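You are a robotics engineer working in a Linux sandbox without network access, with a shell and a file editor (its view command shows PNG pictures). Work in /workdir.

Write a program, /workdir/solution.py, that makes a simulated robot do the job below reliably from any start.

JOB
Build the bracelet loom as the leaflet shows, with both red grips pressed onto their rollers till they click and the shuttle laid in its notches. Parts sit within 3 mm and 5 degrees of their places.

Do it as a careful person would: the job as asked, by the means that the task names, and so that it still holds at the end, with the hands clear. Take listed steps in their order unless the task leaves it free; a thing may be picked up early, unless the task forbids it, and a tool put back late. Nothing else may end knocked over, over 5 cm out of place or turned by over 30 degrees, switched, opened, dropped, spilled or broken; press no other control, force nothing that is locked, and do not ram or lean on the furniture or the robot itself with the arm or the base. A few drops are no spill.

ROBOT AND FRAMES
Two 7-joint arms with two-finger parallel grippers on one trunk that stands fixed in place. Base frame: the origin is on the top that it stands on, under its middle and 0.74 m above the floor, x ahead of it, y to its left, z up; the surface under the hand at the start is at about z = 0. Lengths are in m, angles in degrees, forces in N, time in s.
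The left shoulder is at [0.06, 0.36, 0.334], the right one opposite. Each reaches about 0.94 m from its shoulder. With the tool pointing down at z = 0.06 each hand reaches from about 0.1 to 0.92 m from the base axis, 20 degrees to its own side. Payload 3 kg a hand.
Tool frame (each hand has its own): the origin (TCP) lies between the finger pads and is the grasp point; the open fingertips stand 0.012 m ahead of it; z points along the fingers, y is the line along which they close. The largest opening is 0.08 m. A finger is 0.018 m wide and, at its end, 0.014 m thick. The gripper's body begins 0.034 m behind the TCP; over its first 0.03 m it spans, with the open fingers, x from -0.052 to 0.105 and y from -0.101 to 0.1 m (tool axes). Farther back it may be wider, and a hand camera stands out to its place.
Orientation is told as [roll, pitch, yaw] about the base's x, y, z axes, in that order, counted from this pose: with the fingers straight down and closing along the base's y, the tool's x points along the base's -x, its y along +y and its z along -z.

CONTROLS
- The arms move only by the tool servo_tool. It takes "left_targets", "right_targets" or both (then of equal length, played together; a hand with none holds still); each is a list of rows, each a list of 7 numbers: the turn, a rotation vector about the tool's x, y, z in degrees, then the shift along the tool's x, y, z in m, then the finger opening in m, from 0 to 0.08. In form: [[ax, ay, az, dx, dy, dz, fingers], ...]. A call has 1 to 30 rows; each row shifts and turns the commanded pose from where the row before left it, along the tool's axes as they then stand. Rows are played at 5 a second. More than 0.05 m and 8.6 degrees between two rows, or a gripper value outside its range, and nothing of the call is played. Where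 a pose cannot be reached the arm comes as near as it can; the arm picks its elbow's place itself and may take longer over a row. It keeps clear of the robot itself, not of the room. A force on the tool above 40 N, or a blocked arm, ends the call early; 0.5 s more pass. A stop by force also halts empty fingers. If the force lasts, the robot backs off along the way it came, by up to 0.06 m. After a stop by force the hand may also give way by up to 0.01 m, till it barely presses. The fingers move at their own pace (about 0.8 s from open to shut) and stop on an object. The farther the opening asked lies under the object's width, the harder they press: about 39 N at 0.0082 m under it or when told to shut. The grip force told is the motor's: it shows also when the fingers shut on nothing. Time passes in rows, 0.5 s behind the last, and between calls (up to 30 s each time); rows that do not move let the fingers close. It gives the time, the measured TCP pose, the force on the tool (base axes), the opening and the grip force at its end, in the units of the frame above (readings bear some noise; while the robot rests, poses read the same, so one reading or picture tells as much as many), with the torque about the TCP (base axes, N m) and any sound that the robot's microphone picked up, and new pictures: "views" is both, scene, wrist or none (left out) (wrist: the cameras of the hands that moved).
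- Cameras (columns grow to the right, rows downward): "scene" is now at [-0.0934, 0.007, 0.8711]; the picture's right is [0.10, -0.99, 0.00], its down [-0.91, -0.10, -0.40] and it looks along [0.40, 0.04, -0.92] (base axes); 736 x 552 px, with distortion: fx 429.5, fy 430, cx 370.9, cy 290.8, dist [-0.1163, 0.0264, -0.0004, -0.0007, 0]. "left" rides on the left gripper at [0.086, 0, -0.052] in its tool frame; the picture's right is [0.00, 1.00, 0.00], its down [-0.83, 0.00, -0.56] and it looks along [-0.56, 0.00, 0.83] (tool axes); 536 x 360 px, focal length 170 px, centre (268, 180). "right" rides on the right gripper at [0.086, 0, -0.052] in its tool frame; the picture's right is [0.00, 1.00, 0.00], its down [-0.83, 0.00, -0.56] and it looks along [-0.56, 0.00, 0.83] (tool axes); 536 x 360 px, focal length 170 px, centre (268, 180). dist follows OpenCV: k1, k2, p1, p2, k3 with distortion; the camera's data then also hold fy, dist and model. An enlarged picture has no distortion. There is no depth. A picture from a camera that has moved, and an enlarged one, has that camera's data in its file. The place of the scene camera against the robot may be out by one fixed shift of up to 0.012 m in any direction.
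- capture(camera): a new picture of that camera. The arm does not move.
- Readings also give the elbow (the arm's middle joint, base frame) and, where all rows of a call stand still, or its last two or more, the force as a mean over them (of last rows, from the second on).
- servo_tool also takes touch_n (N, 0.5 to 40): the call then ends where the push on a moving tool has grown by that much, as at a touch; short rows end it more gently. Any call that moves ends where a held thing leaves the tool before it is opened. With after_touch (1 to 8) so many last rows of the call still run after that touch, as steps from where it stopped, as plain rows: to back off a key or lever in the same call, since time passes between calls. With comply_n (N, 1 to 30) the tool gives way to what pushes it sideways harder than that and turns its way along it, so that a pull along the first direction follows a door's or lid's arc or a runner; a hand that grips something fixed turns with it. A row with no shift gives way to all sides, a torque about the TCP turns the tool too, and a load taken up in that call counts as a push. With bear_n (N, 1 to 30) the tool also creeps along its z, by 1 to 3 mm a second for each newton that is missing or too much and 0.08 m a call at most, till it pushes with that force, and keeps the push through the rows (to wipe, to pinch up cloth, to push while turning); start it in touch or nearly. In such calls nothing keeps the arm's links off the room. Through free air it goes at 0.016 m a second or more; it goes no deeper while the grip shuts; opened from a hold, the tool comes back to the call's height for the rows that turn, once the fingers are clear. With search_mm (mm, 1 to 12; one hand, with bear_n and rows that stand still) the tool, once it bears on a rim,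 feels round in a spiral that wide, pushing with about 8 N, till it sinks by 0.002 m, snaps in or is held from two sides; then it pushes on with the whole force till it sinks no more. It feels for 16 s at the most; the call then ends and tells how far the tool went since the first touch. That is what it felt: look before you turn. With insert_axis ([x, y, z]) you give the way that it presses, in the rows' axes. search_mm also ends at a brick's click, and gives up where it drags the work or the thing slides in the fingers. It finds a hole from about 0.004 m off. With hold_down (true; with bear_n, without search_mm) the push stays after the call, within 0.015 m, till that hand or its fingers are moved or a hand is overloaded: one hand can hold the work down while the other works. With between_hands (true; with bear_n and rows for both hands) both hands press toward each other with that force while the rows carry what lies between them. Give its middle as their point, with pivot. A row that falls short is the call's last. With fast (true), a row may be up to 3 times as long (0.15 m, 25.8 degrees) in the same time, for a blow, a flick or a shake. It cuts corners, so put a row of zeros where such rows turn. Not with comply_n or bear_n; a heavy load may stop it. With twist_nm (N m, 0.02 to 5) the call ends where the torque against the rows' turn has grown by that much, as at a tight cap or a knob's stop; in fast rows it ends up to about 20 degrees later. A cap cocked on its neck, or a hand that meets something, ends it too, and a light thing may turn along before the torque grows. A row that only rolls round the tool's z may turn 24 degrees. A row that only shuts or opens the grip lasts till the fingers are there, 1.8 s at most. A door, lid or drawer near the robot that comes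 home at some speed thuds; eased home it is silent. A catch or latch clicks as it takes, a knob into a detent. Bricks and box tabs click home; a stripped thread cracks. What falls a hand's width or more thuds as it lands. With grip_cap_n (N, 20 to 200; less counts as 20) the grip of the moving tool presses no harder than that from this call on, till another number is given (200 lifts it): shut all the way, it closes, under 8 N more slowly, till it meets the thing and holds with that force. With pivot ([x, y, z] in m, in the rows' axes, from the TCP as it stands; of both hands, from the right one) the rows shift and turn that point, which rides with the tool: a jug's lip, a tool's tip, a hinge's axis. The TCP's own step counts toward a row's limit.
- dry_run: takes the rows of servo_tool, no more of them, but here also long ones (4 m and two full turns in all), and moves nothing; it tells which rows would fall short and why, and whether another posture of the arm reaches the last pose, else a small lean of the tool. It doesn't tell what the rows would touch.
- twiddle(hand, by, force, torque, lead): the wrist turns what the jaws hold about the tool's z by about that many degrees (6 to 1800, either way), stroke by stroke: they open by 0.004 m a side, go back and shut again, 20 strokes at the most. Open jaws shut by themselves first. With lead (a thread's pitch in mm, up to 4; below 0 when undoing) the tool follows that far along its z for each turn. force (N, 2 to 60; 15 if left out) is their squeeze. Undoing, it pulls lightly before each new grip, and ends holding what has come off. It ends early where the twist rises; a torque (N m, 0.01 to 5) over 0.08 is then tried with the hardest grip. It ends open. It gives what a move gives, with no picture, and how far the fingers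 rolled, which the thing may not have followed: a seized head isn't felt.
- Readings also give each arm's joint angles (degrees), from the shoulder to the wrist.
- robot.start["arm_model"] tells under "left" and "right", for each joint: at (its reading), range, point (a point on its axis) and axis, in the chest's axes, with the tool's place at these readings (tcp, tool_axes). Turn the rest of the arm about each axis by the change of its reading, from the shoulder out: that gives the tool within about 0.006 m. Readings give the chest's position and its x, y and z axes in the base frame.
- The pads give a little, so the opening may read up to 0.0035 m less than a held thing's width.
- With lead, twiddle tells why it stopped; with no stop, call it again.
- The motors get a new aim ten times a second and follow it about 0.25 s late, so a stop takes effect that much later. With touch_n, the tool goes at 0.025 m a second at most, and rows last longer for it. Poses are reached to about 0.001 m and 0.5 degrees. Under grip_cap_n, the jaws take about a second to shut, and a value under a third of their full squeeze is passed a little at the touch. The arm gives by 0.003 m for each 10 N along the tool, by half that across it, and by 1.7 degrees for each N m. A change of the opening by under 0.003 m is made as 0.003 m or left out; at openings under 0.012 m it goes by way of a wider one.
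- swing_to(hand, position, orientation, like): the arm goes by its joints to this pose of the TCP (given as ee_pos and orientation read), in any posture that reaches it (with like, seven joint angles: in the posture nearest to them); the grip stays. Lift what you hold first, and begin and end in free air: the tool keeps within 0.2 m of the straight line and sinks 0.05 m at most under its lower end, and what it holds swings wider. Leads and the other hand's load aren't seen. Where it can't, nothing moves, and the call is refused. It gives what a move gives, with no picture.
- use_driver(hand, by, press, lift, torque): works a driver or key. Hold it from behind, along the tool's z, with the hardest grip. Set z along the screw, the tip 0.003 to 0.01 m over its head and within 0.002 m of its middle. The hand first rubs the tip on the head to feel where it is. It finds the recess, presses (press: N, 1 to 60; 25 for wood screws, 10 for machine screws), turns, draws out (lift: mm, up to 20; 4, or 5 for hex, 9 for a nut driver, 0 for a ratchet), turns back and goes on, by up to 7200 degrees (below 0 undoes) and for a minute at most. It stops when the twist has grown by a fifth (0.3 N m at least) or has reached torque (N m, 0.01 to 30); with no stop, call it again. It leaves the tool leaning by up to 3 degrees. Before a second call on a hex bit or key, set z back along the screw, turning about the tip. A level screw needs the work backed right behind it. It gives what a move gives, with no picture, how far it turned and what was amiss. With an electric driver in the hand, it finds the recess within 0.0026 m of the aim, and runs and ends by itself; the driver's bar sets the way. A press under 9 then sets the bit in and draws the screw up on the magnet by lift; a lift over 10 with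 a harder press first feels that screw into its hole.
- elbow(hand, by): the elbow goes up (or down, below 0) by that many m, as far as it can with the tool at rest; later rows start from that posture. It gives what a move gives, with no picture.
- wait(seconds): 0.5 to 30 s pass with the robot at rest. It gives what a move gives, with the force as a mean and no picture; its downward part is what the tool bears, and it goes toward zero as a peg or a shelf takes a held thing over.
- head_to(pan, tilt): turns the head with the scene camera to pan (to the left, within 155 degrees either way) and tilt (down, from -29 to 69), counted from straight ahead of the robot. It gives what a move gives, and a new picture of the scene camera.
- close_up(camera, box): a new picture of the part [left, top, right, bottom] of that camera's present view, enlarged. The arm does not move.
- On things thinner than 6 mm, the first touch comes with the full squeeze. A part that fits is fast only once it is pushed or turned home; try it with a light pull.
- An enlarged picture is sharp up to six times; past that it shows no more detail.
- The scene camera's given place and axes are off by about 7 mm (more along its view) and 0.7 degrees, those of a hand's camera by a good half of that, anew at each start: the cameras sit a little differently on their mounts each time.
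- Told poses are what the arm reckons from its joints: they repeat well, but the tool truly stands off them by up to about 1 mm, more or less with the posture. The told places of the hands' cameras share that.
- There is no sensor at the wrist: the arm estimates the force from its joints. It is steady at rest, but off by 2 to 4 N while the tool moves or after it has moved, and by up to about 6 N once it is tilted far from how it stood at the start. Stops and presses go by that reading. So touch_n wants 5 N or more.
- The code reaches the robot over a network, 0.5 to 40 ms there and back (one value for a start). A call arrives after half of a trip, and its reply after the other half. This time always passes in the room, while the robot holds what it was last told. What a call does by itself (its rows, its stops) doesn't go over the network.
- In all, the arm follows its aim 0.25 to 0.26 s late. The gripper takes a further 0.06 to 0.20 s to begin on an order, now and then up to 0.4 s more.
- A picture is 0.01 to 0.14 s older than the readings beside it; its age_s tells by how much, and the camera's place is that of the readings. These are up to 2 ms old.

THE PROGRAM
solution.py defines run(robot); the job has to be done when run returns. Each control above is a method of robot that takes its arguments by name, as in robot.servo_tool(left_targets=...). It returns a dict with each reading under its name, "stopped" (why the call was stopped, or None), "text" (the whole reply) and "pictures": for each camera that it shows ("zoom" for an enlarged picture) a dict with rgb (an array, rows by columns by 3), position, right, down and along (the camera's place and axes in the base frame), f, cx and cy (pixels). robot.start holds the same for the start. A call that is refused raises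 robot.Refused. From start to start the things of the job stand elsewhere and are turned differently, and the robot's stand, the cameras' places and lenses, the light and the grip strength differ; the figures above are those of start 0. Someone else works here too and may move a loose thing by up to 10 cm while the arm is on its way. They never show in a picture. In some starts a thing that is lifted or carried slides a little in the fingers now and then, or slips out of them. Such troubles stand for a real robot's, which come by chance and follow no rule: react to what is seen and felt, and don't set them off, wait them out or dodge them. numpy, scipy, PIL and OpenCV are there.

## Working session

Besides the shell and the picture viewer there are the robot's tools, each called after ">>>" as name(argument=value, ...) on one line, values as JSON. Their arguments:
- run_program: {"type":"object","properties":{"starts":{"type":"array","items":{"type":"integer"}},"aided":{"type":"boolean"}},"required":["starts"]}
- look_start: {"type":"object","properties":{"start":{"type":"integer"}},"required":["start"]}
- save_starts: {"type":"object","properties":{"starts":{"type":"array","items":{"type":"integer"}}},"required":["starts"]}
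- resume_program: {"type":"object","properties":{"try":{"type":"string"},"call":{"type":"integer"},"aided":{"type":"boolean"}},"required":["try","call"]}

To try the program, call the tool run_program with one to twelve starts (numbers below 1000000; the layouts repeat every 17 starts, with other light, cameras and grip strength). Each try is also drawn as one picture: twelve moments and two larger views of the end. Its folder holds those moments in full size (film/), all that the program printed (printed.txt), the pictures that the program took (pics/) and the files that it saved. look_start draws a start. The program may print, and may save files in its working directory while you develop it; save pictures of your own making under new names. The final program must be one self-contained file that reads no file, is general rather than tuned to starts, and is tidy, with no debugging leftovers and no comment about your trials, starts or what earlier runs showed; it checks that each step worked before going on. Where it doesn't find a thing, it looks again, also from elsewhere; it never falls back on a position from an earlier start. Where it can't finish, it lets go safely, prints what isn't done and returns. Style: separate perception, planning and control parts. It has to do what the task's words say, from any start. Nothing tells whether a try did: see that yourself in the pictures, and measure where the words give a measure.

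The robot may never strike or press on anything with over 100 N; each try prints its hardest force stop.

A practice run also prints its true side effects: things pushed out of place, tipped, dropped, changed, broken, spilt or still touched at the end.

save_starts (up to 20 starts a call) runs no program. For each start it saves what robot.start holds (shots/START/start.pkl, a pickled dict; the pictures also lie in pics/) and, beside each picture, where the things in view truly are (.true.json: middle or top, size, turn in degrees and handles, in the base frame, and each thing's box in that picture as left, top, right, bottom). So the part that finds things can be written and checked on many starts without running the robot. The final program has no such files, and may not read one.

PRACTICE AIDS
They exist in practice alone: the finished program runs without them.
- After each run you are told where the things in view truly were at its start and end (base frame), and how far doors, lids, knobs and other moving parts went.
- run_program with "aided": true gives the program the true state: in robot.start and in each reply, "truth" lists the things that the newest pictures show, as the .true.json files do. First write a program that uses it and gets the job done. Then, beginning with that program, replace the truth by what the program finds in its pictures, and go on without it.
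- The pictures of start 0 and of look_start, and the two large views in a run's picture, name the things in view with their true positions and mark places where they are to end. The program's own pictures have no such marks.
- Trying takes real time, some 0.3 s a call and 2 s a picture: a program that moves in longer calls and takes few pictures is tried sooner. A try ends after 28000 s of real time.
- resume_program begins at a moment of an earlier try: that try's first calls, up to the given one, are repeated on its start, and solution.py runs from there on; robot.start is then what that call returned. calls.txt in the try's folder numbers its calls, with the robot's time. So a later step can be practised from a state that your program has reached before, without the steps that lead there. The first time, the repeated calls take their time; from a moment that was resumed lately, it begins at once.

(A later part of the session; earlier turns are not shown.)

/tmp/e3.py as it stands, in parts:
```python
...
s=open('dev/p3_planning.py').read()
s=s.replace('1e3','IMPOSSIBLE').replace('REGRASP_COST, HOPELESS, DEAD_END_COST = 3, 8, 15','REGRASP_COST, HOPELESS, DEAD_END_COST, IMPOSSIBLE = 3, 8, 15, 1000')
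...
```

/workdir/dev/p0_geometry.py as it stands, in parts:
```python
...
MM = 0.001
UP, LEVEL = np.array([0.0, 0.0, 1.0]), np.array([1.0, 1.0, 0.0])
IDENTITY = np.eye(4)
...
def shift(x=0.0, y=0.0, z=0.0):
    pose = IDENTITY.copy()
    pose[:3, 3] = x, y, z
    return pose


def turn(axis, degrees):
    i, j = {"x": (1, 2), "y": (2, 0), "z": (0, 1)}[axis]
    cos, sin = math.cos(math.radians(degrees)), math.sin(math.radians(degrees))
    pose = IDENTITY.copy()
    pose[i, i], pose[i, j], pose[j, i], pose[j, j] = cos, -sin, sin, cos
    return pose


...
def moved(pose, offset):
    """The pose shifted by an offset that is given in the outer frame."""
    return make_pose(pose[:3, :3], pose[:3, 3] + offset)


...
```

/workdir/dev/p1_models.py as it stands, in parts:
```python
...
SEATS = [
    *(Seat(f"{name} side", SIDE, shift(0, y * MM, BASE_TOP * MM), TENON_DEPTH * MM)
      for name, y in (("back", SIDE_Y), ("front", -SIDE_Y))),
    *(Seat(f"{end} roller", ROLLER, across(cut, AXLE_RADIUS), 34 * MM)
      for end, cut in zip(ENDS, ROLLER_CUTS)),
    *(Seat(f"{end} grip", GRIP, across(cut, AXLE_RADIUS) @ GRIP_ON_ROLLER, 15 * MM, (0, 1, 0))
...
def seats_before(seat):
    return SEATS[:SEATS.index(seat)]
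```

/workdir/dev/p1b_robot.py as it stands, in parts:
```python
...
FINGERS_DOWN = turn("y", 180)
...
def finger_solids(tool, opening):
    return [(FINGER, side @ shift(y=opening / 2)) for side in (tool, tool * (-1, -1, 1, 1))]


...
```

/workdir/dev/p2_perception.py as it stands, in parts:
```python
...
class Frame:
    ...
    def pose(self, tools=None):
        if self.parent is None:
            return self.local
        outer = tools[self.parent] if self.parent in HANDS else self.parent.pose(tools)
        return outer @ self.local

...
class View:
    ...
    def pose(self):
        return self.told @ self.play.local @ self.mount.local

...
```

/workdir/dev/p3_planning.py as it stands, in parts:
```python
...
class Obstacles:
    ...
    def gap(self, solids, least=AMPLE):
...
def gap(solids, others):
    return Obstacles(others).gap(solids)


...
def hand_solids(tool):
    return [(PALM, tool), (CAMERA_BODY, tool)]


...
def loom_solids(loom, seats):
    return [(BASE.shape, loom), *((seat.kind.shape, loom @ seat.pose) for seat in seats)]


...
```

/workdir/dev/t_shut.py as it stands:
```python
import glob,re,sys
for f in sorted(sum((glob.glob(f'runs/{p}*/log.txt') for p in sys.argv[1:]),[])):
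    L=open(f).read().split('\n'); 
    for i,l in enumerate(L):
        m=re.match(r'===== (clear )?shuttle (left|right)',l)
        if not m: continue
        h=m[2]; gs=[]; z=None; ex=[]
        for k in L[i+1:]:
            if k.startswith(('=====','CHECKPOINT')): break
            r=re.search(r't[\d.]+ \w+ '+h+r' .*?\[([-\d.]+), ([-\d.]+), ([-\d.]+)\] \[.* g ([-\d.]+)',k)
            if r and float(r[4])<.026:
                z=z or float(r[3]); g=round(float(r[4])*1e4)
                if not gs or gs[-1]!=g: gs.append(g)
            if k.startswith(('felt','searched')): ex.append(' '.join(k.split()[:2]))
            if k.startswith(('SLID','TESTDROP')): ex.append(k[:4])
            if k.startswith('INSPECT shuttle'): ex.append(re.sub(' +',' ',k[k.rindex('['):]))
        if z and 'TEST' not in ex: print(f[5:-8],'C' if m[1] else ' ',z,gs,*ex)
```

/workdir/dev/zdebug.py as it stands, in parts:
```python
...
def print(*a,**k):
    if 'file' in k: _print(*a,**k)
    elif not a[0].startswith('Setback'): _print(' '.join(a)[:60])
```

```bash
cd /workdir && python dev/t_shut.py 041; grep -n "searched" runs/041_start10*/log.txt | cut -c1-200; sed -n 1066,1200p runs/041_start102/log.txt | grep -v " view " | cut -c1-190 | sed "s/{'stops so far.*//" | head -90
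```

```text
041_start102 C 0.0187 [219] SLID
041_start102 C 0.0159 [235]
041_start102   0.0184 [235, 231, 233] felt 2.69 searched 1.89 felt 1.39 [-3.57 0.86 1.32 -0.97 -0.12 -0.01]
041_start102   0.0843 [235, 226, 223]
041_start102   0.0186 [235] felt 1.05 [-0.24 -0.14 1.48 -0.49 -0.15 -0.44]
041_start103   0.0161 [222] felt 0.92 [ 1.92 0.11 0.76 0.88 0.09 -0.13]
041_start104   0.0188 [234] felt 0.75 [-0.86 0.73 1.11 1.73 -0.02 0.54]
041_start105   0.019 [235] felt 1.4 [-0.48 0.08 1.27 1. -0.2 0. ]
041_start106   0.0186 [236] felt 0.79 [ 0.21 0.81 1.26 1.01 -0.18 0.2 ]
041_start107   0.0187 [234] felt 1.11 [ 0.28 -0.45 1.19 0.91 0.05 -0.76]
041_start108   0.0182 [234] felt 0.75 [ 0.33 -0.73 1.25 -1.1 0.09 0.5 ]
041_start109   0.0158 [221] SLID SLID
041_start109   0.0188 [235] felt 1.25 [-0.61 0.69 1.22 0.88 0.27 0.2 ]
runs/041_start102/log.txt:842:searched -0.48 [ 2.74 -1.69  0.48 -0.68 -0.08 -0.31]
runs/041_start102/log.txt:1009:searched 1.89 [ 1.72 -1.08 -1.9  -0.55 -0.6   0.26]
runs/041_start103/log.txt:748:searched -0.08 [-1.53 -2.92  0.08 -0.61 -0.11 -0.01]
scene loom [0.83] [ 1.16  0.1  -1.11 -0.01 -0.02  0.02]
scene seats 0.91 0.93 0.81 0.72 0.74 0.97 0.94 0.93 0.68
CHECKPOINT 803 cpu 357
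track shuttle (0.37, array([-1.23, -1.95, -2.16,  0.02,  0.36, -0.17])) (0.64, array([-3.25, -0.23,  1.06, 13.27,  7.92, -0.63])) (0.64, array([-3.2 ,  0.01,  0.97, 14.85,  7.84, -0.63]))
SLID
deliver shuttle left None
  #805 t1209.3 swing_to left 0  [0.3182, 0.0639, 0.299] [-4.6, 7.6, -147.3] F [-0.1, 0.4, -0.4] M [-0.05, 0.14, -0.1] g 0.0223 dq2  
  #806 t1211.2 swing_to left 0  [0.1801, -0.1401, 0.156] [0.1, 0.0, 134.9] F [0.4, 0.3, 1.4] M [0.09, -0.01, -0.16] g 0.0216 dq0  
  #807 t1217.7 servo_tool left 30 {'touch_n': 7} [0.1802, -0.1397, 0.0665] [0.1, 0.0, 135.0] F [-0.2, -1.3, -0.5] M [0.14, -0.08, -0.1] g 0.0216   
  #808 t1221.6 servo_tool left 22 {'touch_n': 7} [0.1801, -0.1402, 0.0224] [0.1, -0.1, 135.0] F [-1.2, -1.3, -1.0] M [0.02, -0.21, -0.21] g 0.019  STOP stopped in row 17 (left hand): touch {
  #809 t1223.2 servo_tool left 2  [0.1801, -0.1401, 0.0222] [0.1, -0.1, 135.0] F [-1.2, -1.2, -1.2] M [0.02, -0.2, -0.21] g 0.0801   
  #810 t1224.7 servo_tool left 5  [0.1798, -0.1396, 0.0924] [0.1, 0.0, 135.0] F [-0.6, -0.8, -1.1] M [0.11, -0.09, -0.1] g 0.0801   
  #811 t1226.3 swing_to left 0  [0.2771, -0.0177, 0.1968] [-5.8, 4.5, 173.4] F [-0.3, -1.8, -2.3] M [0.25, -0.12, -0.11] g 0.0801 dq3  
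  #812 t1228.9 swing_to left 0  [0.4186, 0.4362, 0.4138] [-0.1, 0.1, -32.8] F [-0.1, -0.5, -1.1] M [0.12, -0.09, -0.16] g 0.0801 dq1  
scene loom [0.82] [-0.02  0.02 -1.13 -0.01 -0.02 -0.01]
scene seats 0.9 0.94 0.85 0.77 0.78 0.96 0.94 0.95 0.74
  #815 t1232.4 swing_to left 0  [0.2854, -0.0132, 0.286] [0.2, 5.1, -126.3] F [-0.5, -0.7, -0.5] M [0.15, -0.16, -0.22] g 0.0801 dq0  
  #816 t1233.7 swing_to left 0  [0.1901, -0.1317, 0.2037] [0.0, -0.1, -150.0] F [-1.2, -0.8, 0.1] M [0.0, -0.08, -0.14] g 0.0801 dq2  
  #817 wait 
  #819 t1238.5 swing_to left 0  [0.2091, -0.1425, 0.201] [-0.3, 20.2, -0.1] F [-0.8, -0.2, 0.6] M [-0.01, -0.19, -0.29] g 0.0801 dq2  
  #820 wait 
  #822 t1240.7 swing_to left 0  [0.2508, -0.114, 0.2405] [-0.4, 20.2, -0.2] F [-1.3, 0.3, -4.4] M [-0.01, -0.04, -0.3] g 0.0801 dq0  
  #823 t1243.7 swing_to left 0  [0.4189, 0.4364, 0.4139] [-0.1, -0.1, -33.0] F [-0.2, -1.5, -1.2] M [0.19, -0.03, -0.19] g 0.0801 dq1  
  #824 t1246.5 swing_to right 0  [0.1516, -0.109, 0.2011] [-0.3, 20.1, 119.9] F [1.8, -1.2, 0.2] M [0.07, 0.42, 0.1] g 0.0796 dq1  
  #825 wait 
  #827 t1249.7 swing_to right 0  [0.3069, -0.2281, 0.3468] [-0.2, 10.1, 75.8] F [-1.7, 0.1, 0.3] M [-0.06, 0.07, 0.24] g 0.0796 dq0  
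  #828 t1251.7 swing_to right 0  [0.2041, -0.1236, 0.2009] [-0.2, 19.9, 30.2] F [1.4, -0.3, 2.0] M [0.01, 0.32, 0.17] g 0.0796 dq1  
  #829 wait 
  #831 t1254.7 swing_to right 0  [0.4184, -0.437, 0.4134] [0.2, -0.2, 33.2] F [1.9, 0.6, 1.5] M [-0.09, 0.44, 0.08] g 0.0796 dq1  
locate shuttle free 0.85 flat 0.33 0.0134
HUNTED shuttle 4 0.85 [ 179.69 -141.52   11.47   44.42  -18.25  -42.05] [ 0.171 -0.142  0.03 ] TRUEMISS [ 0.3  0.5 -1.5] z0.01 tilt45
CHECKPOINT 832 cpu 370
===== drag shuttle left 0.3 [ 18. -18.   0.]
  #833 t1286.2 servo_tool left 2  [0.4187, 0.4365, 0.4136] [-0.1, 0.0, -33.0] F [0.3, -0.9, 0.0] M [0.18, -0.01, -0.18] g 0.0   
  #834 t1288.2 swing_to left 0  [0.3021, -0.0383, 0.2091] [-2.3, 6.6, -150.8] F [1.0, 1.8, 2.0] M [-0.19, 0.13, -0.25] g 0.0 dq2  
  #835 t1289.7 swing_to left 0  [0.2141, -0.1758, 0.1077] [0.0, 0.3, -180.0] F [0.6, -1.6, 0.2] M [0.09, 0.14, -0.12] g 0.0 dq1  
  #836 t1290.6 servo_tool left 2  [0.2137, -0.1751, 0.057] [-0.1, -0.2, -180.0] F [-0.4, -0.5, -0.2] M [0.08, -0.06, -0.07] g 0.0   
  #837 t1294.5 servo_tool left 17 {'touch_n': 7} [0.2147, -0.1757, 0.0259] [0.0, -0.2, -179.9] F [0.7, 0.0, 1.3] M [-0.03, -0.02, -0.19] g 0.0   
  #838 t1296.4 servo_tool left 7 {'bear_n': 7, 'insert_axis': [1.4048359488903553e-16, 2.0084031930557177e-17, 1.0], 'touch_n': 21} [0.2315, -0.1936, 0.0233] [-0.1, -0.3, 180.0] F [-3.2, 0.4
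  #839 t1297.9 servo_tool left 5  [0.232, -0.193, 0.0907] [0.0, -0.2, -179.9] F [-0.1, -0.5, 0.6] M [0.01, 0.07, -0.22] g 0.0   
  #840 t1299.6 swing_to left 0  [0.3146, -0.047, 0.1955] [-2.3, 6.8, -151.0] F [0.1, -1.4, 0.3] M [0.1, 0.08, -0.23] g 0.0 dq1  
  #841 t1302.3 swing_to left 0  [0.4196, 0.4355, 0.4133] [-0.1, 0.1, -33.1] F [0.2, -2.7, -2.0] M [0.24, 0.03, -0.3] g 0.0 dq1  
scene loom [0.83] [ 0.03 -0.01 -1.16 -0.01 -0.02  0.  ]
scene seats 0.91 0.93 0.83 0.79 0.79 0.97 0.94 0.95 0.75
  #844 t1305.3 swing_to left 0  [0.3741, 0.3126, 0.4108] [0.2, 8.0, -78.7] F [0.2, 0.4, 0.8] M [-0.18, 0.06, -0.11] g 0.0 dq0  
  #845 t1309.4 swing_to left 0  [0.1888, -0.1725, 0.2034] [0.0, 0.0, 89.9] F [0.4, -1.3, -1.4] M [0.13, -0.03, -0.16] g 0.0 dq2  
  #846 wait 
  #848 t1311.5 swing_to left 0  [0.2294, -0.1416, 0.2429] [0.0, 0.0, 89.9] F [-1.6, -0.7, 0.6] M [0.08, -0.16, -0.13] g 0.0 dq1  
  #849 t1315.8 swing_to left 0  [0.2007, -0.1307, 0.2035] [-0.1, 0.1, -120.0] F [-0.4, -1.6, 0.0] M [0.17, -0.01, -0.26] g 0.0 dq0  
  #850 wait 
  #852 t1318.4 swing_to left 0  [0.2945, -0.012, 0.2854] [1.9, 3.2, -102.4] F [-2.1, -3.1, 0.4] M [0.21, -0.11, -0.1] g 0.0 dq1  
  #853 t1321.1 swing_to left 0  [0.4185, 0.4361, 0.4132] [0.0, 0.1, -33.0] F [-0.2, -2.0, -0.9] M [0.07, 0.06, -0.2] g 0.0 dq1  
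  #854 t1324.0 swing_to right 0  [0.1694, -0.1173, 0.201] [0.1, 20.2, 120.2] F [1.7, 0.2, 0.1] M [-0.02, 0.33, 0.12] g 0.0796 dq1  
  #855 wait 
  #857 t1326.8 swing_to right 0  [0.2221, -0.1311, 0.2011] [0.0, 20.0, 29.7] F [1.3, 1.0, -0.3] M [-0.23, 0.38, 0.24] g 0.0796 dq0  
  #858 wait 
  #860 t1329.9 swing_to right 0  [0.4181, -0.4363, 0.4133] [0.1, -0.1, 32.8] F [1.6, 0.6, -1.8] M [-0.13, 0.31, 0.14] g 0.0796 dq1  
locate shuttle free 0.73 flat 0.70 0.0038
HUNTED shuttle 4 0.73 [ 200.39 -150.7     8.6     0.      0.    132.45] [ 0.189 -0.15   0.03 ] TRUEMISS [-0.4 -0.3  0.4] z0.009 tilt0
CHECKPOINT 861 cpu 429
===== shuttle left 2.6 lean 0
  #862 t1341.4 servo_tool left 2  [0.4187, 0.4359, 0.4131] [0.0, 0.1, -33.0] F [-0.4, -2.5, -0.2] M [0.1, 0.02, -0.24] g 0.0467   
  #863 t1344.0 swing_to left 0  [0.2439, -0.0336, 0.193] [6.9, 0.0, -44.2] F [0.1, -1.6, 0.5] M [0.16, -0.01, -0.22] g 0.0467 dq2  
  #864 t1345.5 swing_to left 0  [0.2003, -0.1506, 0.0883] [-0.1, 0.0, -47.7] F [0.9, -0.4, -1.4] M [0.0, 0.24, -0.08] g 0.0467 dq0  
  #865 wait 
confirm shuttle 0.93 [-2.1   1.97  0.    0.    0.    0.01]
  #867 t1348.0 servo_tool left 4  [0.2, -0.1533, 0.0533] [-0.2, 0.0, -47.7] F [-2.0, -0.9, 0.8] M [0.12, -0.15, -0.15] g 0.0467   
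confirm shuttle 0.8 [-0.28  0.05  0.    0.    0.    0.43]
  #869 t1349.2 servo_tool left 3  [0.2001, -0.1535, 0.0516] [-0.2, 0.0, -47.2] F [0.1, -0.9, 1.0] M [0.06, 0.03, -0.22] g 0.0467   
  #870 t1351.0 servo_tool left 2 {'touch_n': 7} [0.2002, -0.1536, 0.019] [-0.2, 0.0, -47.2] F [0.9, -0.3, -0.3] M [-0.01, 0.07, -0.18] g 0.0467   
  #871 t1352.1 servo_tool left 3  [0.2003, -0.1536, 0.0192] [-0.2, 0.0, -47.2] F [0.9, -0.4, -0.4] M [-0.02, 0.09, -0.17] g 0.0467   
  #872 t1353.4 servo_tool left 2  [0.2004, -0.1536, 0.0186] [-0.2, 0.0, -47.2] F [-0.5, -1.4, -0.5] M [0.07, -0.07, -0.18] g 0.0235   
  #873 t1354.3 servo_tool left 2  [0.2004, -0.1536, 0.0186] [-0.2, 0.0, -47.2] F [-0.5, -1.2, -0.4] M [0.07, -0.07, -0.18] g 0.0235   
  #874 t1355.6 servo_tool left 1 {'touch_n': 14} [0.2004, -0.1532, 0.0386] [-0.2, 0.0, -47.1] F [-1.4, 0.3, -0.3] M [-0.09, -0.08, -0.19] g 0.0235   
  #875 t1357.1 servo_tool left 5  [0.1996, -0.1533, 0.0885] [-0.2, 0.0, -47.2] F [2.2, 0.2, -0.9] M [-0.04, 0.21, -0.17] g 0.0235   
track shuttle (0.81, array([ 0.07, -1.86,  0.01,  0.02, -0.53, -0.21])) (0.78, array([ 0.22, -3.55,  0.66, -9.88, -1.62, -0.06])) (0.79, array([  0.21,  -3.72,   0.61, -10.65,  -1.61,  -0.04
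deliver shuttle left (5.0, 'lean', 1, '')
  #877 t1360.7 swing_to left 0  [0.2079, -0.1159, 0.141] [-5.4, 4.7, -96.2] F [0.2, -1.0, -0.8] M [0.03, 0.13, -0.16] g 0.0235 dq1  
  #878 t1362.6 swing_to left 0  [0.2146, -0.0793, 0.214] [-10.9, -2.4, -145.5] F [-1.3, -1.4, -2.1] M [0.02, -0.04, -0.33] g 0.0235 dq0  
  #879 t1366.4 swing_to left 0  [0.2379, 0.0299, 0.1539] [0.1, 0.4, 68.0] F [0.4, -0.5, 0.1] M [0.0, 0.08, -0.25] g 0.0235 dq1  
  #880 t1368.8 swing_to right 0  [0.2817, -0.1264, 0.2346] [-0.1, -35.0, 104.8] F [1.5, 1.9, 1.1] M [-0.28, 0.23, 0.32] g 0.0796 dq1  
  #881 wait 
loom 0.87 base [-1.18 -1.22 -0.37 -0.02 -0.04  0.22] play [-1.45 -0.38 -0.65 -0.03  0.08  0.09]
track shuttle (0.76, array([ 0.48, -1.31, -0.58,  0.05, -0.31,  0.11])) (0.78, array([ 0.55, -1.34, -0.69,  1.15, -0.27,  0.28])) (0.78, array([ 0.56, -1.33, -0.69,  1.13, -0.27,  0.28]))
  #884 t1374.2 servo_tool left 2 {'touch_n': 10.5} [0.2401, 0.0309, 0.1016] [0.1, 0.3, 67.9] F [-0.8, -0.5, 0.2] M [0.01, -0.05, -0.17] g 0.0235   
  #885 t1375.3 servo_tool left 3  [0.24, 0.0308, 0.1017] [0.1, 0.4, 67.9] F [-0.8, -0.5, 0.4] M [-0.01, -0.06, -0.18] g 0.0235   
loom 0.89 base [-0.38 -0.04 -0.51  0.   -0.07 -0.06] play [-1.57 -0.54 -0.88 -0.03  0.01  0.15]
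track shuttle (0.74, array([ 0.68, -1.22, -0.65,  0.03, -0.14,  0.09])) (0.75, array([ 0.79, -1.2 , -0.75,  0.54, -0.13,  0.15])) (0.74, array([ 0.74, -1.19, -0.74,  0.6 , -0.12,  0.15]))
  #888 t1378.1 servo_tool left 1 {'touch_n': 10.5} [0.2407, 0.031, 0.0929] [0.1, 0.4, 67.9] F [0.1, -1.0, 0.0] M [0.15, 0.04, -0.23] g 0.0235   
  #889 t1379.2 servo_tool left 3  [0.2407, 0.031, 0.0929] [0.1, 0.4, 67.9] F [0.2, -0.9, 0.0] M [0.13, 0.06, -0.22] g 0.0235   
```

```bash
cd /workdir && cat dev/t_shut.py; for r in 025 026 027 028 029 030 031 032 033 034 035 036 037; do python dev/t_shut.py $r 2>/dev/null; done | cut -c1-150
```

```text
import glob,re,sys
for f in sorted(sum((glob.glob(f'runs/{p}*/log.txt') for p in sys.argv[1:]),[])):
    L=open(f).read().split('\n'); 
    for i,l in enumerate(L):
        m=re.match(r'===== (clear )?shuttle (left|right)',l)
        if not m: continue
        h=m[2]; gs=[]; z=None; ex=[]
        for k in L[i+1:]:
            if k.startswith(('=====','CHECKPOINT')): break
            r=re.search(r't[\d.]+ \w+ '+h+r' .*?\[([-\d.]+), ([-\d.]+), ([-\d.]+)\] \[.* g ([-\d.]+)',k)
            if r and float(r[4])<.026:
                z=z or float(r[3]); g=round(float(r[4])*1e4)
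                if not gs or gs[-1]!=g: gs.append(g)
            if k.startswith(('felt','searched')): ex.append(' '.join(k.split()[:2]))
            if k.startswith(('SLID','TESTDROP')): ex.append(k[:4])
            if k.startswith('INSPECT shuttle'): ex.append(re.sub(' +',' ',k[k.rindex('['):]))
        if z and 'TEST' not in ex: print(f[5:-8],'C' if m[1] else ' ',z,gs,*ex)
025_start0   0.019 [234] felt 0.92 [-0.05 -0.29 1.29 -0.16 -0.09 1.03] [ 0.48 -0.12 0.41 0.76 0.35 0.9 ]
025_start14   0.0186 [222] felt 1.32 [ 0.16 -0.55 0.7 0.98 0.07 0.04] [ 0.65 -0.39 0.37 -0.07 -0.31 -0.25]
025_start6   0.0187 [236] felt 1.22 [-0.29 -0.71 1.42 0.05 -0.02 0.77] [ 0.1 -0.64 0.58 0.46 0.29 0.72]
025_start8   0.0184 [235] felt 1.11 [-0.06 0.51 1.17 0.79 -0.46 0.01] [ 1.19 0.44 0.18 -1.5 0.63 -0.26]
026_start1   0.0154 [222, 218, 0]
026_start1   0.0156 [222] SLID
026_start11   0.0153 [222] felt 1.02 [ 0.14 -0.15 0.86 0.42 -0.37 0.47]
026_start15   0.0183 [233] felt 0.99 [0.05 0.02 1.37 1.11 0.08 0.36]
026_start2   0.0186 [235] felt 1.38 [-0.09 -0.01 1.19 1.56 0.09 0.14]
026_start3   0.0188 [235] felt 0.94 [ 0.06 -0.55 1.17 1.11 0.22 -0.31]
026_start5   0.0186 [235, 0]
026_start5   0.0189 [235] felt 1.37 [ 0.41 0.53 1.11 -0.03 0.28 0.41]
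026_start7   0.0187 [235, 232, 128]
026_start7   0.0155 [223] felt 1.32 [ 0.14 -0.57 1. -0.98 0.22 0.41]
027_start16   0.0185 [238] felt 1.74 [-0.81 0.65 1.14 0.01 -0.18 -0.41]
028_start10   0.0188 [218]
028_start10   0.0191 [234, 0]
028_start11   0.0157 [222] felt 1.16 [ 0.16 0.3 0.93 0.79 -0.38 0.65]
028_start4   0.0183 [235, 228, 226, 224] felt 4.36 searched 4.16 felt 4.36 searched 4.26
028_start4   0.0849 [221] felt 1.31 [-0.7 0.04 0.85 1.01 -0.14 0.28]
032_start15   0.0185 [233] felt 0.96 [-0.31 -0.44 1.34 1.14 -0.06 0.71]
034_start34   0.0183 [236, 0]
034_start34   0.0185 [236] felt 1.21 [-0.24 0.7 1.2 0.38 -0.12 0.5 ]
034_start37   0.0184 [237] felt 1.67 [-0.02 0.17 0.96 0.65 0.28 -0.6 ]
034_start40   0.0283 [237, 234] felt 0.71 [ 0.33 0.78 1.07 0.82 0.11 -0.21]
034_start47   0.0185 [234] felt 0.68 [ 0.43 0.74 1.24 0.99 -0.02 0.38]
034_start48   0.0186 [222, 219]
034_start48   0.0185 [234] felt 1.36 [ 0.29 0.13 1.18 1.32 0.23 -0.42]
035_start35   0.0154 [237, 0]
035_start35   0.0155 [237] felt 1.2 [ 0.22 0.34 1.19 1.04 0.06 -0.2 ]
037_start34 C 0.0183 [220, 0]
037_start35   0.0158 [223] felt 1.23 [ 1.59 0.37 0.8 0.78 0.16 -0.63]
037_start42   0.0155 [55, 175]
037_start42   0.0161 [235] felt 1.2 [-1.01 0.79 0.67 -0.91 0.19 0.68]
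```

```bash
cd /workdir && cat dev/p1b*.py; sed -n 330,560p dev/p3*.py; cat dev/offline.py
```

```text
HANDS = ("left", "right")
OTHER = {"left": "right", "right": "left"}
FINGERS_DOWN = turn("y", 180)
WIDEST = 0.08
SHOULDERS = {"left": np.array([0.06, 0.36, 0.334]), "right": np.array([0.06, -0.36, 0.334])}
JOINT_SIGNS = {"left": np.array([-1, 1, -1, 1, -1, 1, -1]), "right": np.ones(7)}
JOINT_LOW = np.array([-164, -99, -164, 6, -164, -10, -209])
JOINT_HIGH = np.array([164, 99, 164, 174, 164, 179, 119])
UPPER_ARM = np.array([0.0825, 0, 0.316])
FOREARM = np.array([-0.0825, 0, 0.384])
WRIST = np.array([-0.088, 0, 0.207])
LINKS = [shift(*link) for link in ((), (), (), UPPER_ARM, FOREARM, (), WRIST)]
HAND_CAMERA = shift(0.086, 0, -0.052) @ turn("y", -34.3) @ turn("z", 90)

FINGER = Shape([(piece, "any") for piece in (
    box((-9, 9), (0, 14), (-8, 12)),
    np.vstack([box((-9, 9), (7, 15), (-8,)), box((-10.5, 10.5), (13, 26), (-24,))]),
    box((-10.5, 10.5), (12, 26), (-38, -24)))])
PALM = Shape([(piece, "any") for piece in (
    np.vstack([box((-17, 17), (-96, 96), (-36,)), box((-22, 22), (-103, 103), (-44, -85)),
               box((-32, 32), (-30, 30), (-55, -100))]),
    box((-52, -28), (-18, 18), (-82, -46)))])
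CAMERA_BODY = Shape([(apply(HAND_CAMERA, box((-15, 15), (-11, 12), (-25, 0))), "any"),
                     (plate([(30, -100), (30, -88), (90, -62), (90, -76)], 12), "any")])
TRUNK = Shape([(box((-100, 20), (-55, 55), (0, 70)), "any"),
               (box((-120, 65), (-30, 30), (70, 125)), "any"),
               (box((-100, 10), (-25, 25), (125, 900)), "any")])
WALL = Shape([(box((700, 900), (-900, 900), (0, 1000)), "any")])
# Balls that fill the arm's links: the joint that carries one, its place there and its radius.
ARM_BALLS = (
    (-1, (-0.04, 0, -0.28), 0.12), (-1, (0, 0, -0.2), 0.08), (-1, (0, 0, -0.14), 0.07),
    (-1, (0, 0, -0.07), 0.08), (1, (0, 0.065, 0), 0.07), (1, (0, -0.065, 0), 0.07),
    (1, (0, 0, 0.08), 0.08), (1, (0, 0, 0.16), 0.065), (2, (0.02, 0, 0.24), 0.07),
    (3, (0, 0.05, 0), 0.065), (3, (0, -0.05, 0), 0.065), (3, (-0.07, 0, 0.08), 0.065),
    (4, (0, 0, -0.22), 0.06), (4, (0, 0, -0.14), 0.065), (4, (0, 0, -0.07), 0.065),
    (4, (0, 0.06, 0), 0.06), (4, (0, -0.06, 0), 0.06), (5, (0, 0, 0), 0.055),
    (5, (-0.088, 0, -0.04), 0.055), (5, (-0.088, 0, 0.02), 0.05), (5, (-0.088, 0, 0.07), 0.05),
    (6, (0, 0.065, -0.115), 0.035), (6, (0, -0.065, -0.115), 0.035))
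BALL_JOINTS, BALL_PLACES, BALL_RADII = map(np.array, zip(*ARM_BALLS))
# The controller gives the other arm a wider berth than its size calls for.
OTHER_RADII = BALL_RADII + 6 * MM
STAND_BALLS, ELBOW_BALLS, WRIST_BALLS = slice(0, 8), slice(8, None), slice(15, None)


def joint_frames(hand, joints):
    """The frame behind each joint; the last one is the tool's."""
    frames, pose = [], shift(*SHOULDERS[hand])
    for link, axis, angle in zip(LINKS, "zyzyzyz", JOINT_SIGNS[hand] * joints):
        pose = pose @ link @ turn(axis, angle)
        frames.append(pose)
    return frames


def tool_at(hand, joints):
    return joint_frames(hand, joints)[-1]


def arm_balls(hand, joints):
    carriers = np.array(joint_frames(hand, joints) + [shift(*SHOULDERS[hand])])[BALL_JOINTS]
    return dot(carriers[:, :3, :3], BALL_PLACES[:, None]) + carriers[:, :3, 3]


def finger_solids(tool, opening):
    return [(FINGER, side @ shift(y=opening / 2)) for side in (tool, tool * (-1, -1, 1, 1))]


def postures(hand, tool):
    """Joint angles that put the tool at a pose, for each value of the last joint on a grid."""
    signs = JOINT_SIGNS[hand]
    q7 = np.radians(np.tile(np.arange(JOINT_LOW[6], JOINT_HIGH[6], 2.0), 2)) * signs[6]
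    wrist_axes = tool[:3, :3] @ about(2, -q7)
    shoulder = (SHOULDERS[hand] - tool[:3, 3]) @ wrist_axes + WRIST
    upper, fore = np.linalg.norm(UPPER_ARM), np.linalg.norm(FOREARM)
    bend = (dot(shoulder, shoulder) - upper ** 2 - fore ** 2) / (2 * upper * fore)
    crank = np.arcsin(UPPER_ARM[0] / upper) - np.arcsin(FOREARM[0] / fore)
    q4 = np.arccos(bend.clip(-1, 1)) + crank
    from_forearm = -about(1, -q4) @ UPPER_ARM - FOREARM
    sin5 = -shoulder[:, 1] / from_forearm[:, 0]
    q5 = np.arcsin(sin5.clip(-1, 1))
    q5[len(q5) // 2:] = np.pi - q5[len(q5) // 2:]
    q6 = (np.arctan2(from_forearm[:, 0] * np.cos(q5), from_forearm[:, 2])
          - np.arctan2(shoulder[:, 0], shoulder[:, 2]))
    axes = wrist_axes @ about(1, -q6) @ about(2, -q5) @ about(1, -q4)
    found = []
    for side in (1, -1):
        q1 = np.arctan2(side * axes[:, 1, 2], side * axes[:, 0, 2])
        q2 = side * np.arccos(axes[:, 2, 2].clip(-1, 1))
        q3 = np.arctan2(side * axes[:, 2, 1], -side * axes[:, 2, 0])
        joints = np.degrees(np.stack([q1, q2, q3, q4, q5, q6, q7], axis=1)) * signs
        joints = (joints - JOINT_LOW) % 360 + JOINT_LOW
        found.append(joints[(abs(bend) < 1) & (abs(sin5) < 1) & (joints < JOINT_HIGH).all(axis=1)])
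    return np.vstack(found)


@dataclass
class RobotState:
    """Joint angles, tool pose and finger opening of each hand."""
    joints: dict
    tools: dict
    openings: dict
def plan_looks(room, target, asides, distance=0.25):
    """Postures from which a camera sees a target from different sides, each shifted by an aside."""
    chosen = []
    for aside in asides:
        options = []
        for yaw, tilt in itertools.product(range(-180, 180, 30), (0, 20)):
            joints = room.free_posture(look_pose(target, yaw, tilt, distance) @ shift(y=aside))
            if joints is not None:
                apart = np.array([(yaw - other + 180) % 360 - 180 for other, _ in chosen])
                alike = 3 * ramp(abs(apart), 100, 0).sum()
                options.append((discomfort(joints) + tilt / 40 + alike, yaw, joints))
        options.sort(key=lambda option: option[0])
        in_reach = ((yaw, joints) for _, yaw, joints in options if room.can_reach(joints))
        chosen += itertools.islice(in_reach, 1)
    return sorted((joints for _, joints in chosen), key=lambda joints: joints[6])


def plan_watch(rooms, points, worker):
    """A posture from which a camera sees points past the working tool and across it, or None."""
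    options, target = [], points.mean(axis=0)
    for yaw, tilt, distance in itertools.product(range(-180, 180, 15), (-35, -20, -5), (0.3, 0.36)):
        tool = look_pose(target, yaw, tilt, distance)
        eye = (tool @ HAND_CAMERA)[:3, 3]
        hidden = np.any([shape.hides(apply(inverse(pose), eye), apply(inverse(pose), points))
                         for shape, pose in hand_solids(worker) + rooms[0].things], axis=0)
        crosswise = abs(unit(target - eye) @ worker[:3, 1])
        options.append((10 * distance + 8 * hidden.mean() - 4 * crosswise, tool))
    for _, tool in sorted(options, key=lambda option: option[0]):
        joints = rooms[0].free_posture(tool)
        if (joints is not None and all(room.arm_gap(joints, WIDEST) > 0.02 for room in rooms)
                and Room(rooms[0].hand, rooms[0].things).can_reach(joints)):
            return joints
    return None


@dataclass
class Hold:
    """How a hand holds a part at a station."""
    hand: str
    grasp: Pinch
    station: Station
    cost: float


def is_workable(tool):
    return lean(tool) < 62 and abs(tool[2, 1]) < 0.75


def lean_cost(tool):
    return (lean(tool) / 30) ** 2 + 4 * tool[2, 1] ** 2


@functools.cache
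def grasps_of(kind):
    """Every pinch of a kind at every tilt at which the hand stays clear of the part itself."""
    found = {}
    for pinch, quarter, tilt, flip, back in itertools.product(
            kind.pinches, turns("y", 4), kind.tilts, turns("z", 2), kind.stand_backs):
        grasp = pinch.pose @ quarter @ turn("y", tilt) @ flip @ shift(z=-back * MM)
        if gap(hand_solids(grasp), [(kind.shape, IDENTITY)]) > 6 * MM:
            for twin in kind.twins:
                key = tuple((twin @ grasp * 2000).round().ravel())
                found.setdefault(key, Pinch(twin @ grasp, pinch.width, pinch.cost + back / 10))
    return list(found.values())


def rooms_among(things, snags=()):
    return {hand: Room(hand, things, snags=snags) for hand in HANDS}


def plan_holds(room, grasps, pose, entry=(0, 0, 0), slack=0.0, limit=np.inf):
    """The easiest way for a hand to hold a part at a pose, and those that cost up to slack more."""
    holds = []
    options = [(grasp.cost + lean_cost(pose @ grasp.pose), grasp)
               for grasp in grasps if is_workable(pose @ grasp.pose)]
    for cost, grasp in sorted(options, key=lambda option: option[0]):
        station = room.station(pose @ grasp.pose, grasp.width, entry) if cost < limit else None
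        if station:
            holds.append(Hold(room.hand, grasp, station, cost + station.cost))
            limit = min(limit, holds[-1].cost + slack)
    return [hold for hold in holds if hold.cost <= limit]


def all_holds(rooms, kind, pose, entry=(0, 0, 0), slack=5.0):
    return [hold for room in rooms.values()
            for hold in plan_holds(room, grasps_of(kind), pose, entry, slack)]


def twin_grasps(kind, grasp):
    return [Pinch(twin @ grasp.pose, grasp.width, 0) for twin in kind.twins]


@dataclass
class Route:
    """How a part is taken and where it goes next: to its seat, the table or the other hand.

    The cost is that of the whole way to the seat.
    """
    first: Hold
    cost: float
    place: Station = None
    seat: Seat = None
    stage: np.ndarray = None
    handover: "Handover" = None


def plan_carry(rooms, kind, holds, pose, entry=(0, 0, 0), limit=np.inf):
    """Of some holds on a part, the one with which the same hand gets it to a pose most easily."""
    best = None
    for hold in sorted(holds, key=lambda hold: hold.cost):
        grasps = twin_grasps(kind, hold.grasp) if hold.cost < limit else ()
        place = cheapest(plan_holds(rooms[hold.hand], grasps, pose, entry, limit=limit - hold.cost))
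        if place:
            limit = hold.cost + place.cost
            best = Route(hold, limit, place.station)
    return best


def free_spots(things, radius, breadth):
    """Places on the table up to some way to either side, the roomiest and handiest first."""
    xs, ys = np.arange(0.16, 0.5, 0.02), np.arange(-breadth, breadth + MM, 0.02)
    spots = np.array(list(itertools.product(xs, ys, [0])))
    space = cdist(spots, [place * LEVEL for place in SHOULDERS.values()]).min(axis=1) - 0.16
    for shape, pose in [*things, (TRUNK, IDENTITY)]:
        corners = apply(pose, shape.corners)
        outline = cv2.convexHull(np.float32(corners[:, :2]))
        distances = [-cv2.pointPolygonTest(outline, tuple(spot[:2]), True) for spot in spots]
        space = np.minimum(space, np.array(distances) - 0.03 * (corners[:, 2].max() > 0.045))
    merits = np.minimum(space, radius + 0.07) - 0.1 * abs(spots[:, 1])
    merits[space < radius + 0.012] = -np.inf
    while merits.max() > -np.inf:
        spot = spots[merits.argmax()]
        merits[np.linalg.norm(spots - spot, axis=1) < 0.15] = -np.inf
        yield spot


def plan_staging(rooms, kind, holds, onward, keep_off=()):
    """Where to put a held part down so that it can be taken again with one of the onward holds."""
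    best = None
    things = [*rooms["left"].things, *keep_off]
    spots = itertools.islice(free_spots(things, kind.shape.radius, BOTH_HANDS_BREADTH), 3)
    lies_without_rest = kind.lies[1:] if kind.rest else kind.lies
    for lie, spot, yaw in itertools.product(lies_without_rest, spots, turns("z", 8)):
        stage, limit = shift(*spot) @ yaw @ lie, best.cost - 0.3 if best else np.inf
        there = plan_carry(rooms, kind, holds, moved(stage, MM * UP), limit=limit)
        if there:
            again = plan_carry(rooms, kind, onward, stage, limit=limit - there.cost)
            cost = there.cost + (again.cost if again else DEAD_END_COST)
            best = cheapest([best, replace(there, cost=cost, stage=stage)])
    return best and replace(best, cost=best.cost + REGRASP_COST)


def plan_let_go(room, radius):
    """A posture high over a free spot of the table, or None."""
    breadths = BOTH_HANDS_BREADTH, ONE_HAND_BREADTH
    for space, breadth in itertools.product((radius, radius / 2, 0), breadths):
        choices = (room.free_posture(shift(*spot[:2], radius + 0.08) @ yaw @ FINGERS_DOWN)
                   for spot in free_spots(room.things, space, breadth) for yaw in turns("z", 8))
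        for joints in sorted((joints for joints in choices if joints is not None), key=discomfort):
            if room.can_reach(joints):
                return joints
    return None


@dataclass
class Handover:
    """The taker's grasp, and for each hand its opening and its posture before they meet."""
    grasp: Pinch
    postures: dict
    cost: float


def sharing_gap(first, second):
    """The clearance between two hands while either one comes to a part that the other holds."""
    def coming(grasp):
        opening = min(WIDEST, grasp.width + HANDOVER_SPARE)
        return [solid for back in (0, 0.015, 0.03)
                for solid in gripper_solids(grasp.pose @ shift(z=-back), opening)]

    shut = [gripper_solids(grasp.pose, grasp.width) for grasp in (first, second)]
    least = gap(*shut)
    if least < SHARING_GAP:
        return least
    return min(least, gap(coming(first), shut[1]), gap(coming(second), shut[0]))


def plan_meeting(things, shape, giver, given, taken):
    """Where in the air two hands can both hold a part with their grasps; or None."""
    taker, grasps = OTHER[giver], {giver: given.pose, OTHER[giver]: taken.pose}
    wrists = [apply(grasps[hand], (0, 0, -0.15)) for hand in HANDS]
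    left_to_right, _ = Rotation.align_vectors([(0, 1, 0)], [wrists[0] - wrists[1]])
    abreast, options = make_pose(left_to_right.as_matrix(), 0), []
    for place, yaw, spin in itertools.product(MEETING_PLACES, (0, -30, 30), turns("y", 12)):
        pose = shift(*place) @ turn("z", yaw) @ spin @ abreast @ shift(*-shape.middle)
        choices = [postures(hand, pose @ grasps[hand]) for hand in (giver, taker)]
        if all(len(choice) for choice in choices):
            joints = [choice[discomfort(choice).argmin()] for choice in choices]
            options.append((sum(map(discomfort, joints)) + 10 * (place[2] - 0.15), pose, *joints))
    for cost, pose, giving, taking in sorted(options, key=lambda option: option[0])[:15]:
        before = nearest_posture(taker, pose @ taken.pose @ shift(z=-HANDOVER_STROKE), taking)
        after = nearest_posture(giver, pose @ given.pose @ shift(z=-HANDOVER_STROKE), giving)
        if cost > 100 or before is None or after is None:
            continue
        alone = [(Room(giver, things), giving, [(shape, inverse(given.pose))]),
                 (Room(giver, things), after, []), (Room(taker, things), before, [])]
        together = Room(taker, things, giving, given.width)
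        if (all(room.gripper_gap(tool_at(room.hand, joints), WIDEST, load) > 0.025
                and room.arm_gap(joints, WIDEST, load) > 0.02 for room, joints, load in alone)
                and together.links_gap(arm_balls(taker, taking)) > 0.02):
            return Handover(taken, {giver: giving, taker: before}, cost)
    return None


def plan_handover(rooms, kind, holds, onward):
    """How to pass a held part to the other hand so that it has one of the onward holds."""
    def wrist(grasp):
        return apply(grasp.pose, (0, 0, -0.12))

    pairs, routes = [], []
    for hold, place in itertools.product(holds, onward):
        for taken in twin_grasps(kind, place.grasp) if hold.hand != place.hand else ():
            apart = np.linalg.norm(wrist(hold.grasp) - wrist(taken))
            if apart > 0.16:
                pairs.append((hold.cost + place.cost + 2 * ramp(apart, 0.24, 0.16), hold, taken))
    for cost, hold, taken in sorted(pairs, key=lambda pair: pair[0])[:3000]:
        clearance = sharing_gap(hold.grasp, taken)
        if clearance >= SHARING_GAP:
            things = rooms[hold.hand].things
            meeting = plan_meeting(things, kind.shape, hold.hand, hold.grasp, taken)
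            cost += REGRASP_COST + 2 * ramp(clearance, AMPLE, SHARING_GAP)
            routes.append(meeting and Route(hold, cost + meeting.cost, handover=meeting))
exec(open('/workdir/dev/common.py').read())
def log(*a): print(*a)
def show(*a): pass
_N=[0,0]
_s=open('/workdir/dev/zdebug.py').read(); exec(_s[_s.index('def restore'):_s.index('#END')] if '#END' in _s else _s[_s.index('def restore'):])
class Fake:
    def __init__(s): s.start=pickle.load(open('/workdir/shots/0/start.pkl','rb'))
def builder(ck,**joints):
    b=Builder(Fake()); restore(b,pickle.load(open(ck,'rb')))
    for h in HANDS: setq(b,h,joints.get(h,PARKED))
    return b
def setq(b,h,q):
    T=joint_frames(h,q)[-1]; r=b.rig.reading
    r[h+'_joint angles']=list(q); r[h+'_ee_pos']=T[:3,3]; r[h+'_orientation']=Rotation.from_matrix((T@FINGERS_DOWN)[:3,:3]).as_euler('xyz',degrees=True)
```

```bash
cd /workdir && cat > /tmp/t1.py <<'E'
exec(open('/workdir/dev/offline.py').read())
seat=SEATS[-1]
names=['base']+[s.name for s in seats_before(seat)]
sol=loom_solids(IDENTITY,seats_before(seat))
print(len(sol),len(names))
for x,tilt in ((0,0),(20,15),(20,30),(20,45)):
  for z in (5,6,7,8,9,10):
    row=[]
    for op in (23.5,27,28,31):
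        tool=seat.pose@shift(x*MM,0,z*MM)@FINGERS_DOWN@turn('y',tilt)
        way=[moved(tool,h*UP) for h in (0,.005,.01,.02)]
        f=[s for t in way for s in finger_solids(t,op*MM)]
        g=[gap(f,[s]) for s in sol]; o=np.argsort(g)[:2]
        row.append(' '.join(f'{names[k][-6:]}{g[k]*1000:5.1f}' for k in o))
    print(x,tilt,z,' | '.join(row),'palm',round(1000*gap(hand_solids(tool),sol),1))
E
python /tmp/t1.py
```

```text
10 10
0 0 5 heddle  1.2 t comb  5.6 | heddle -0.1 t comb  3.8 | heddle -0.5 t comb  3.3 | heddle -0.5 t comb  2.7 palm 12.5
0 0 6 heddle  1.5 t comb  5.6 | heddle  0.4 t comb  4.3 | heddle  0.0 t comb  4.2 | heddle -1.2 t comb  3.0 palm 13.5
0 0 7 heddle  2.4 t comb  5.6 | heddle  1.0 t comb  4.7 | heddle  0.6 t comb  4.2 | heddle -0.6 t comb  4.0 palm 14.5
0 0 8 heddle  3.0 t comb  6.3 | heddle  1.6 t comb  5.0 | heddle  1.2 t comb  5.0 | heddle -0.1 t comb  4.4 palm 15.5
0 0 9 heddle  3.6 t comb  6.4 | heddle  2.1 t comb  6.0 | heddle  1.7 t comb  5.9 | heddle  0.5 t comb  4.4 palm 16.5
0 0 10 heddle  4.1 t comb  7.0 | heddle  2.5 t comb  6.4 | heddle  2.0 t comb  5.9 | heddle  1.1 t comb  4.6 palm 17.5
20 15 5 heddle  1.2 t comb  3.7 | heddle -0.5 t comb  3.0 | heddle -1.0 t comb  2.6 | heddle -2.1 t comb  1.7 palm 8.7
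20 15 6 heddle  1.2 t comb  4.7 | heddle -0.5 t comb  3.6 | heddle -1.0 t comb  3.2 | heddle -1.2 t comb  1.8 palm 8.7
20 15 7 heddle  1.2 t comb  5.6 | heddle -0.5 t comb  3.8 | heddle -0.6 t comb  3.3 | heddle -1.1 t comb  2.3 palm 8.9
20 15 8 heddle  1.2 t comb  5.6 | heddle -0.0 t comb  3.8 | heddle -0.4 t comb  3.3 | heddle -1.0 t comb  2.7 palm 9.9
20 15 9 heddle  1.2 t comb  5.6 | heddle  0.6 t comb  4.3 | heddle  0.2 t comb  4.2 | heddle -1.1 t comb  3.1 palm 10.9
20 15 10 heddle  1.7 t comb  5.6 | heddle  1.1 t comb  4.7 | heddle  0.7 t comb  4.2 | heddle -0.5 t comb  4.1 palm 11.9
20 30 5 heddle  1.2 t comb  3.1 | heddle -0.5 t comb  1.6 | heddle -1.0 t comb  1.2 | heddle -2.5 t comb -0.0 palm 7.1
20 30 6 heddle  1.2 t comb  3.1 | heddle -0.5 t comb  2.1 | heddle -1.0 t comb  1.7 | heddle -2.5 t comb  0.5 palm 8.0
20 30 7 heddle  1.2 t comb  3.1 | heddle -0.5 t comb  2.6 | heddle -1.0 t comb  2.2 | heddle -2.5 t comb  1.0 palm 8.9
20 30 8 heddle  1.2 t comb  3.1 | heddle -0.5 t comb  2.9 | heddle -1.0 t comb  2.7 | heddle -2.3 t comb  1.5 palm 9.7
20 30 9 heddle  1.2 t comb  3.5 | heddle -0.5 t comb  3.5 | heddle -1.0 t comb  3.2 | heddle -1.4 t comb  1.8 palm 10.6
20 30 10 heddle  1.2 t comb  4.5 | heddle -0.5 t comb  3.8 | heddle -0.5 t comb  3.3 | heddle -1.3 t comb  1.8 palm 11.5
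20 45 5 t comb  1.2 heddle  1.2 | heddle -0.5 t comb -0.1 | heddle -1.0 t comb -0.1 | heddle -2.5 t comb -0.7 palm 5.8
20 45 6 heddle  1.2 t comb  1.6 | heddle -0.5 t comb  0.5 | heddle -1.0 t comb  0.3 | heddle -2.5 t comb -0.5 palm 6.8
20 45 7 heddle  1.2 t comb  2.0 | heddle -0.5 t comb  1.3 | heddle -1.0 t comb  0.8 | heddle -2.5 t comb  0.1 palm 7.8
20 45 8 heddle  1.2 t comb  2.3 | heddle -0.5 t comb  1.5 | heddle -1.0 t comb  1.5 | heddle -2.5 t comb  0.5 palm 8.8
20 45 9 heddle  1.2 t comb  3.0 | heddle -0.5 t comb  2.5 | heddle -1.0 t comb  2.1 | heddle -1.8 t comb  0.9 palm 9.6
20 45 10 heddle  1.2 t comb  3.5 | heddle -0.5 t comb  2.9 | heddle -1.0 t comb  2.5 | heddle -1.2 t comb  1.3 palm 10.4
```

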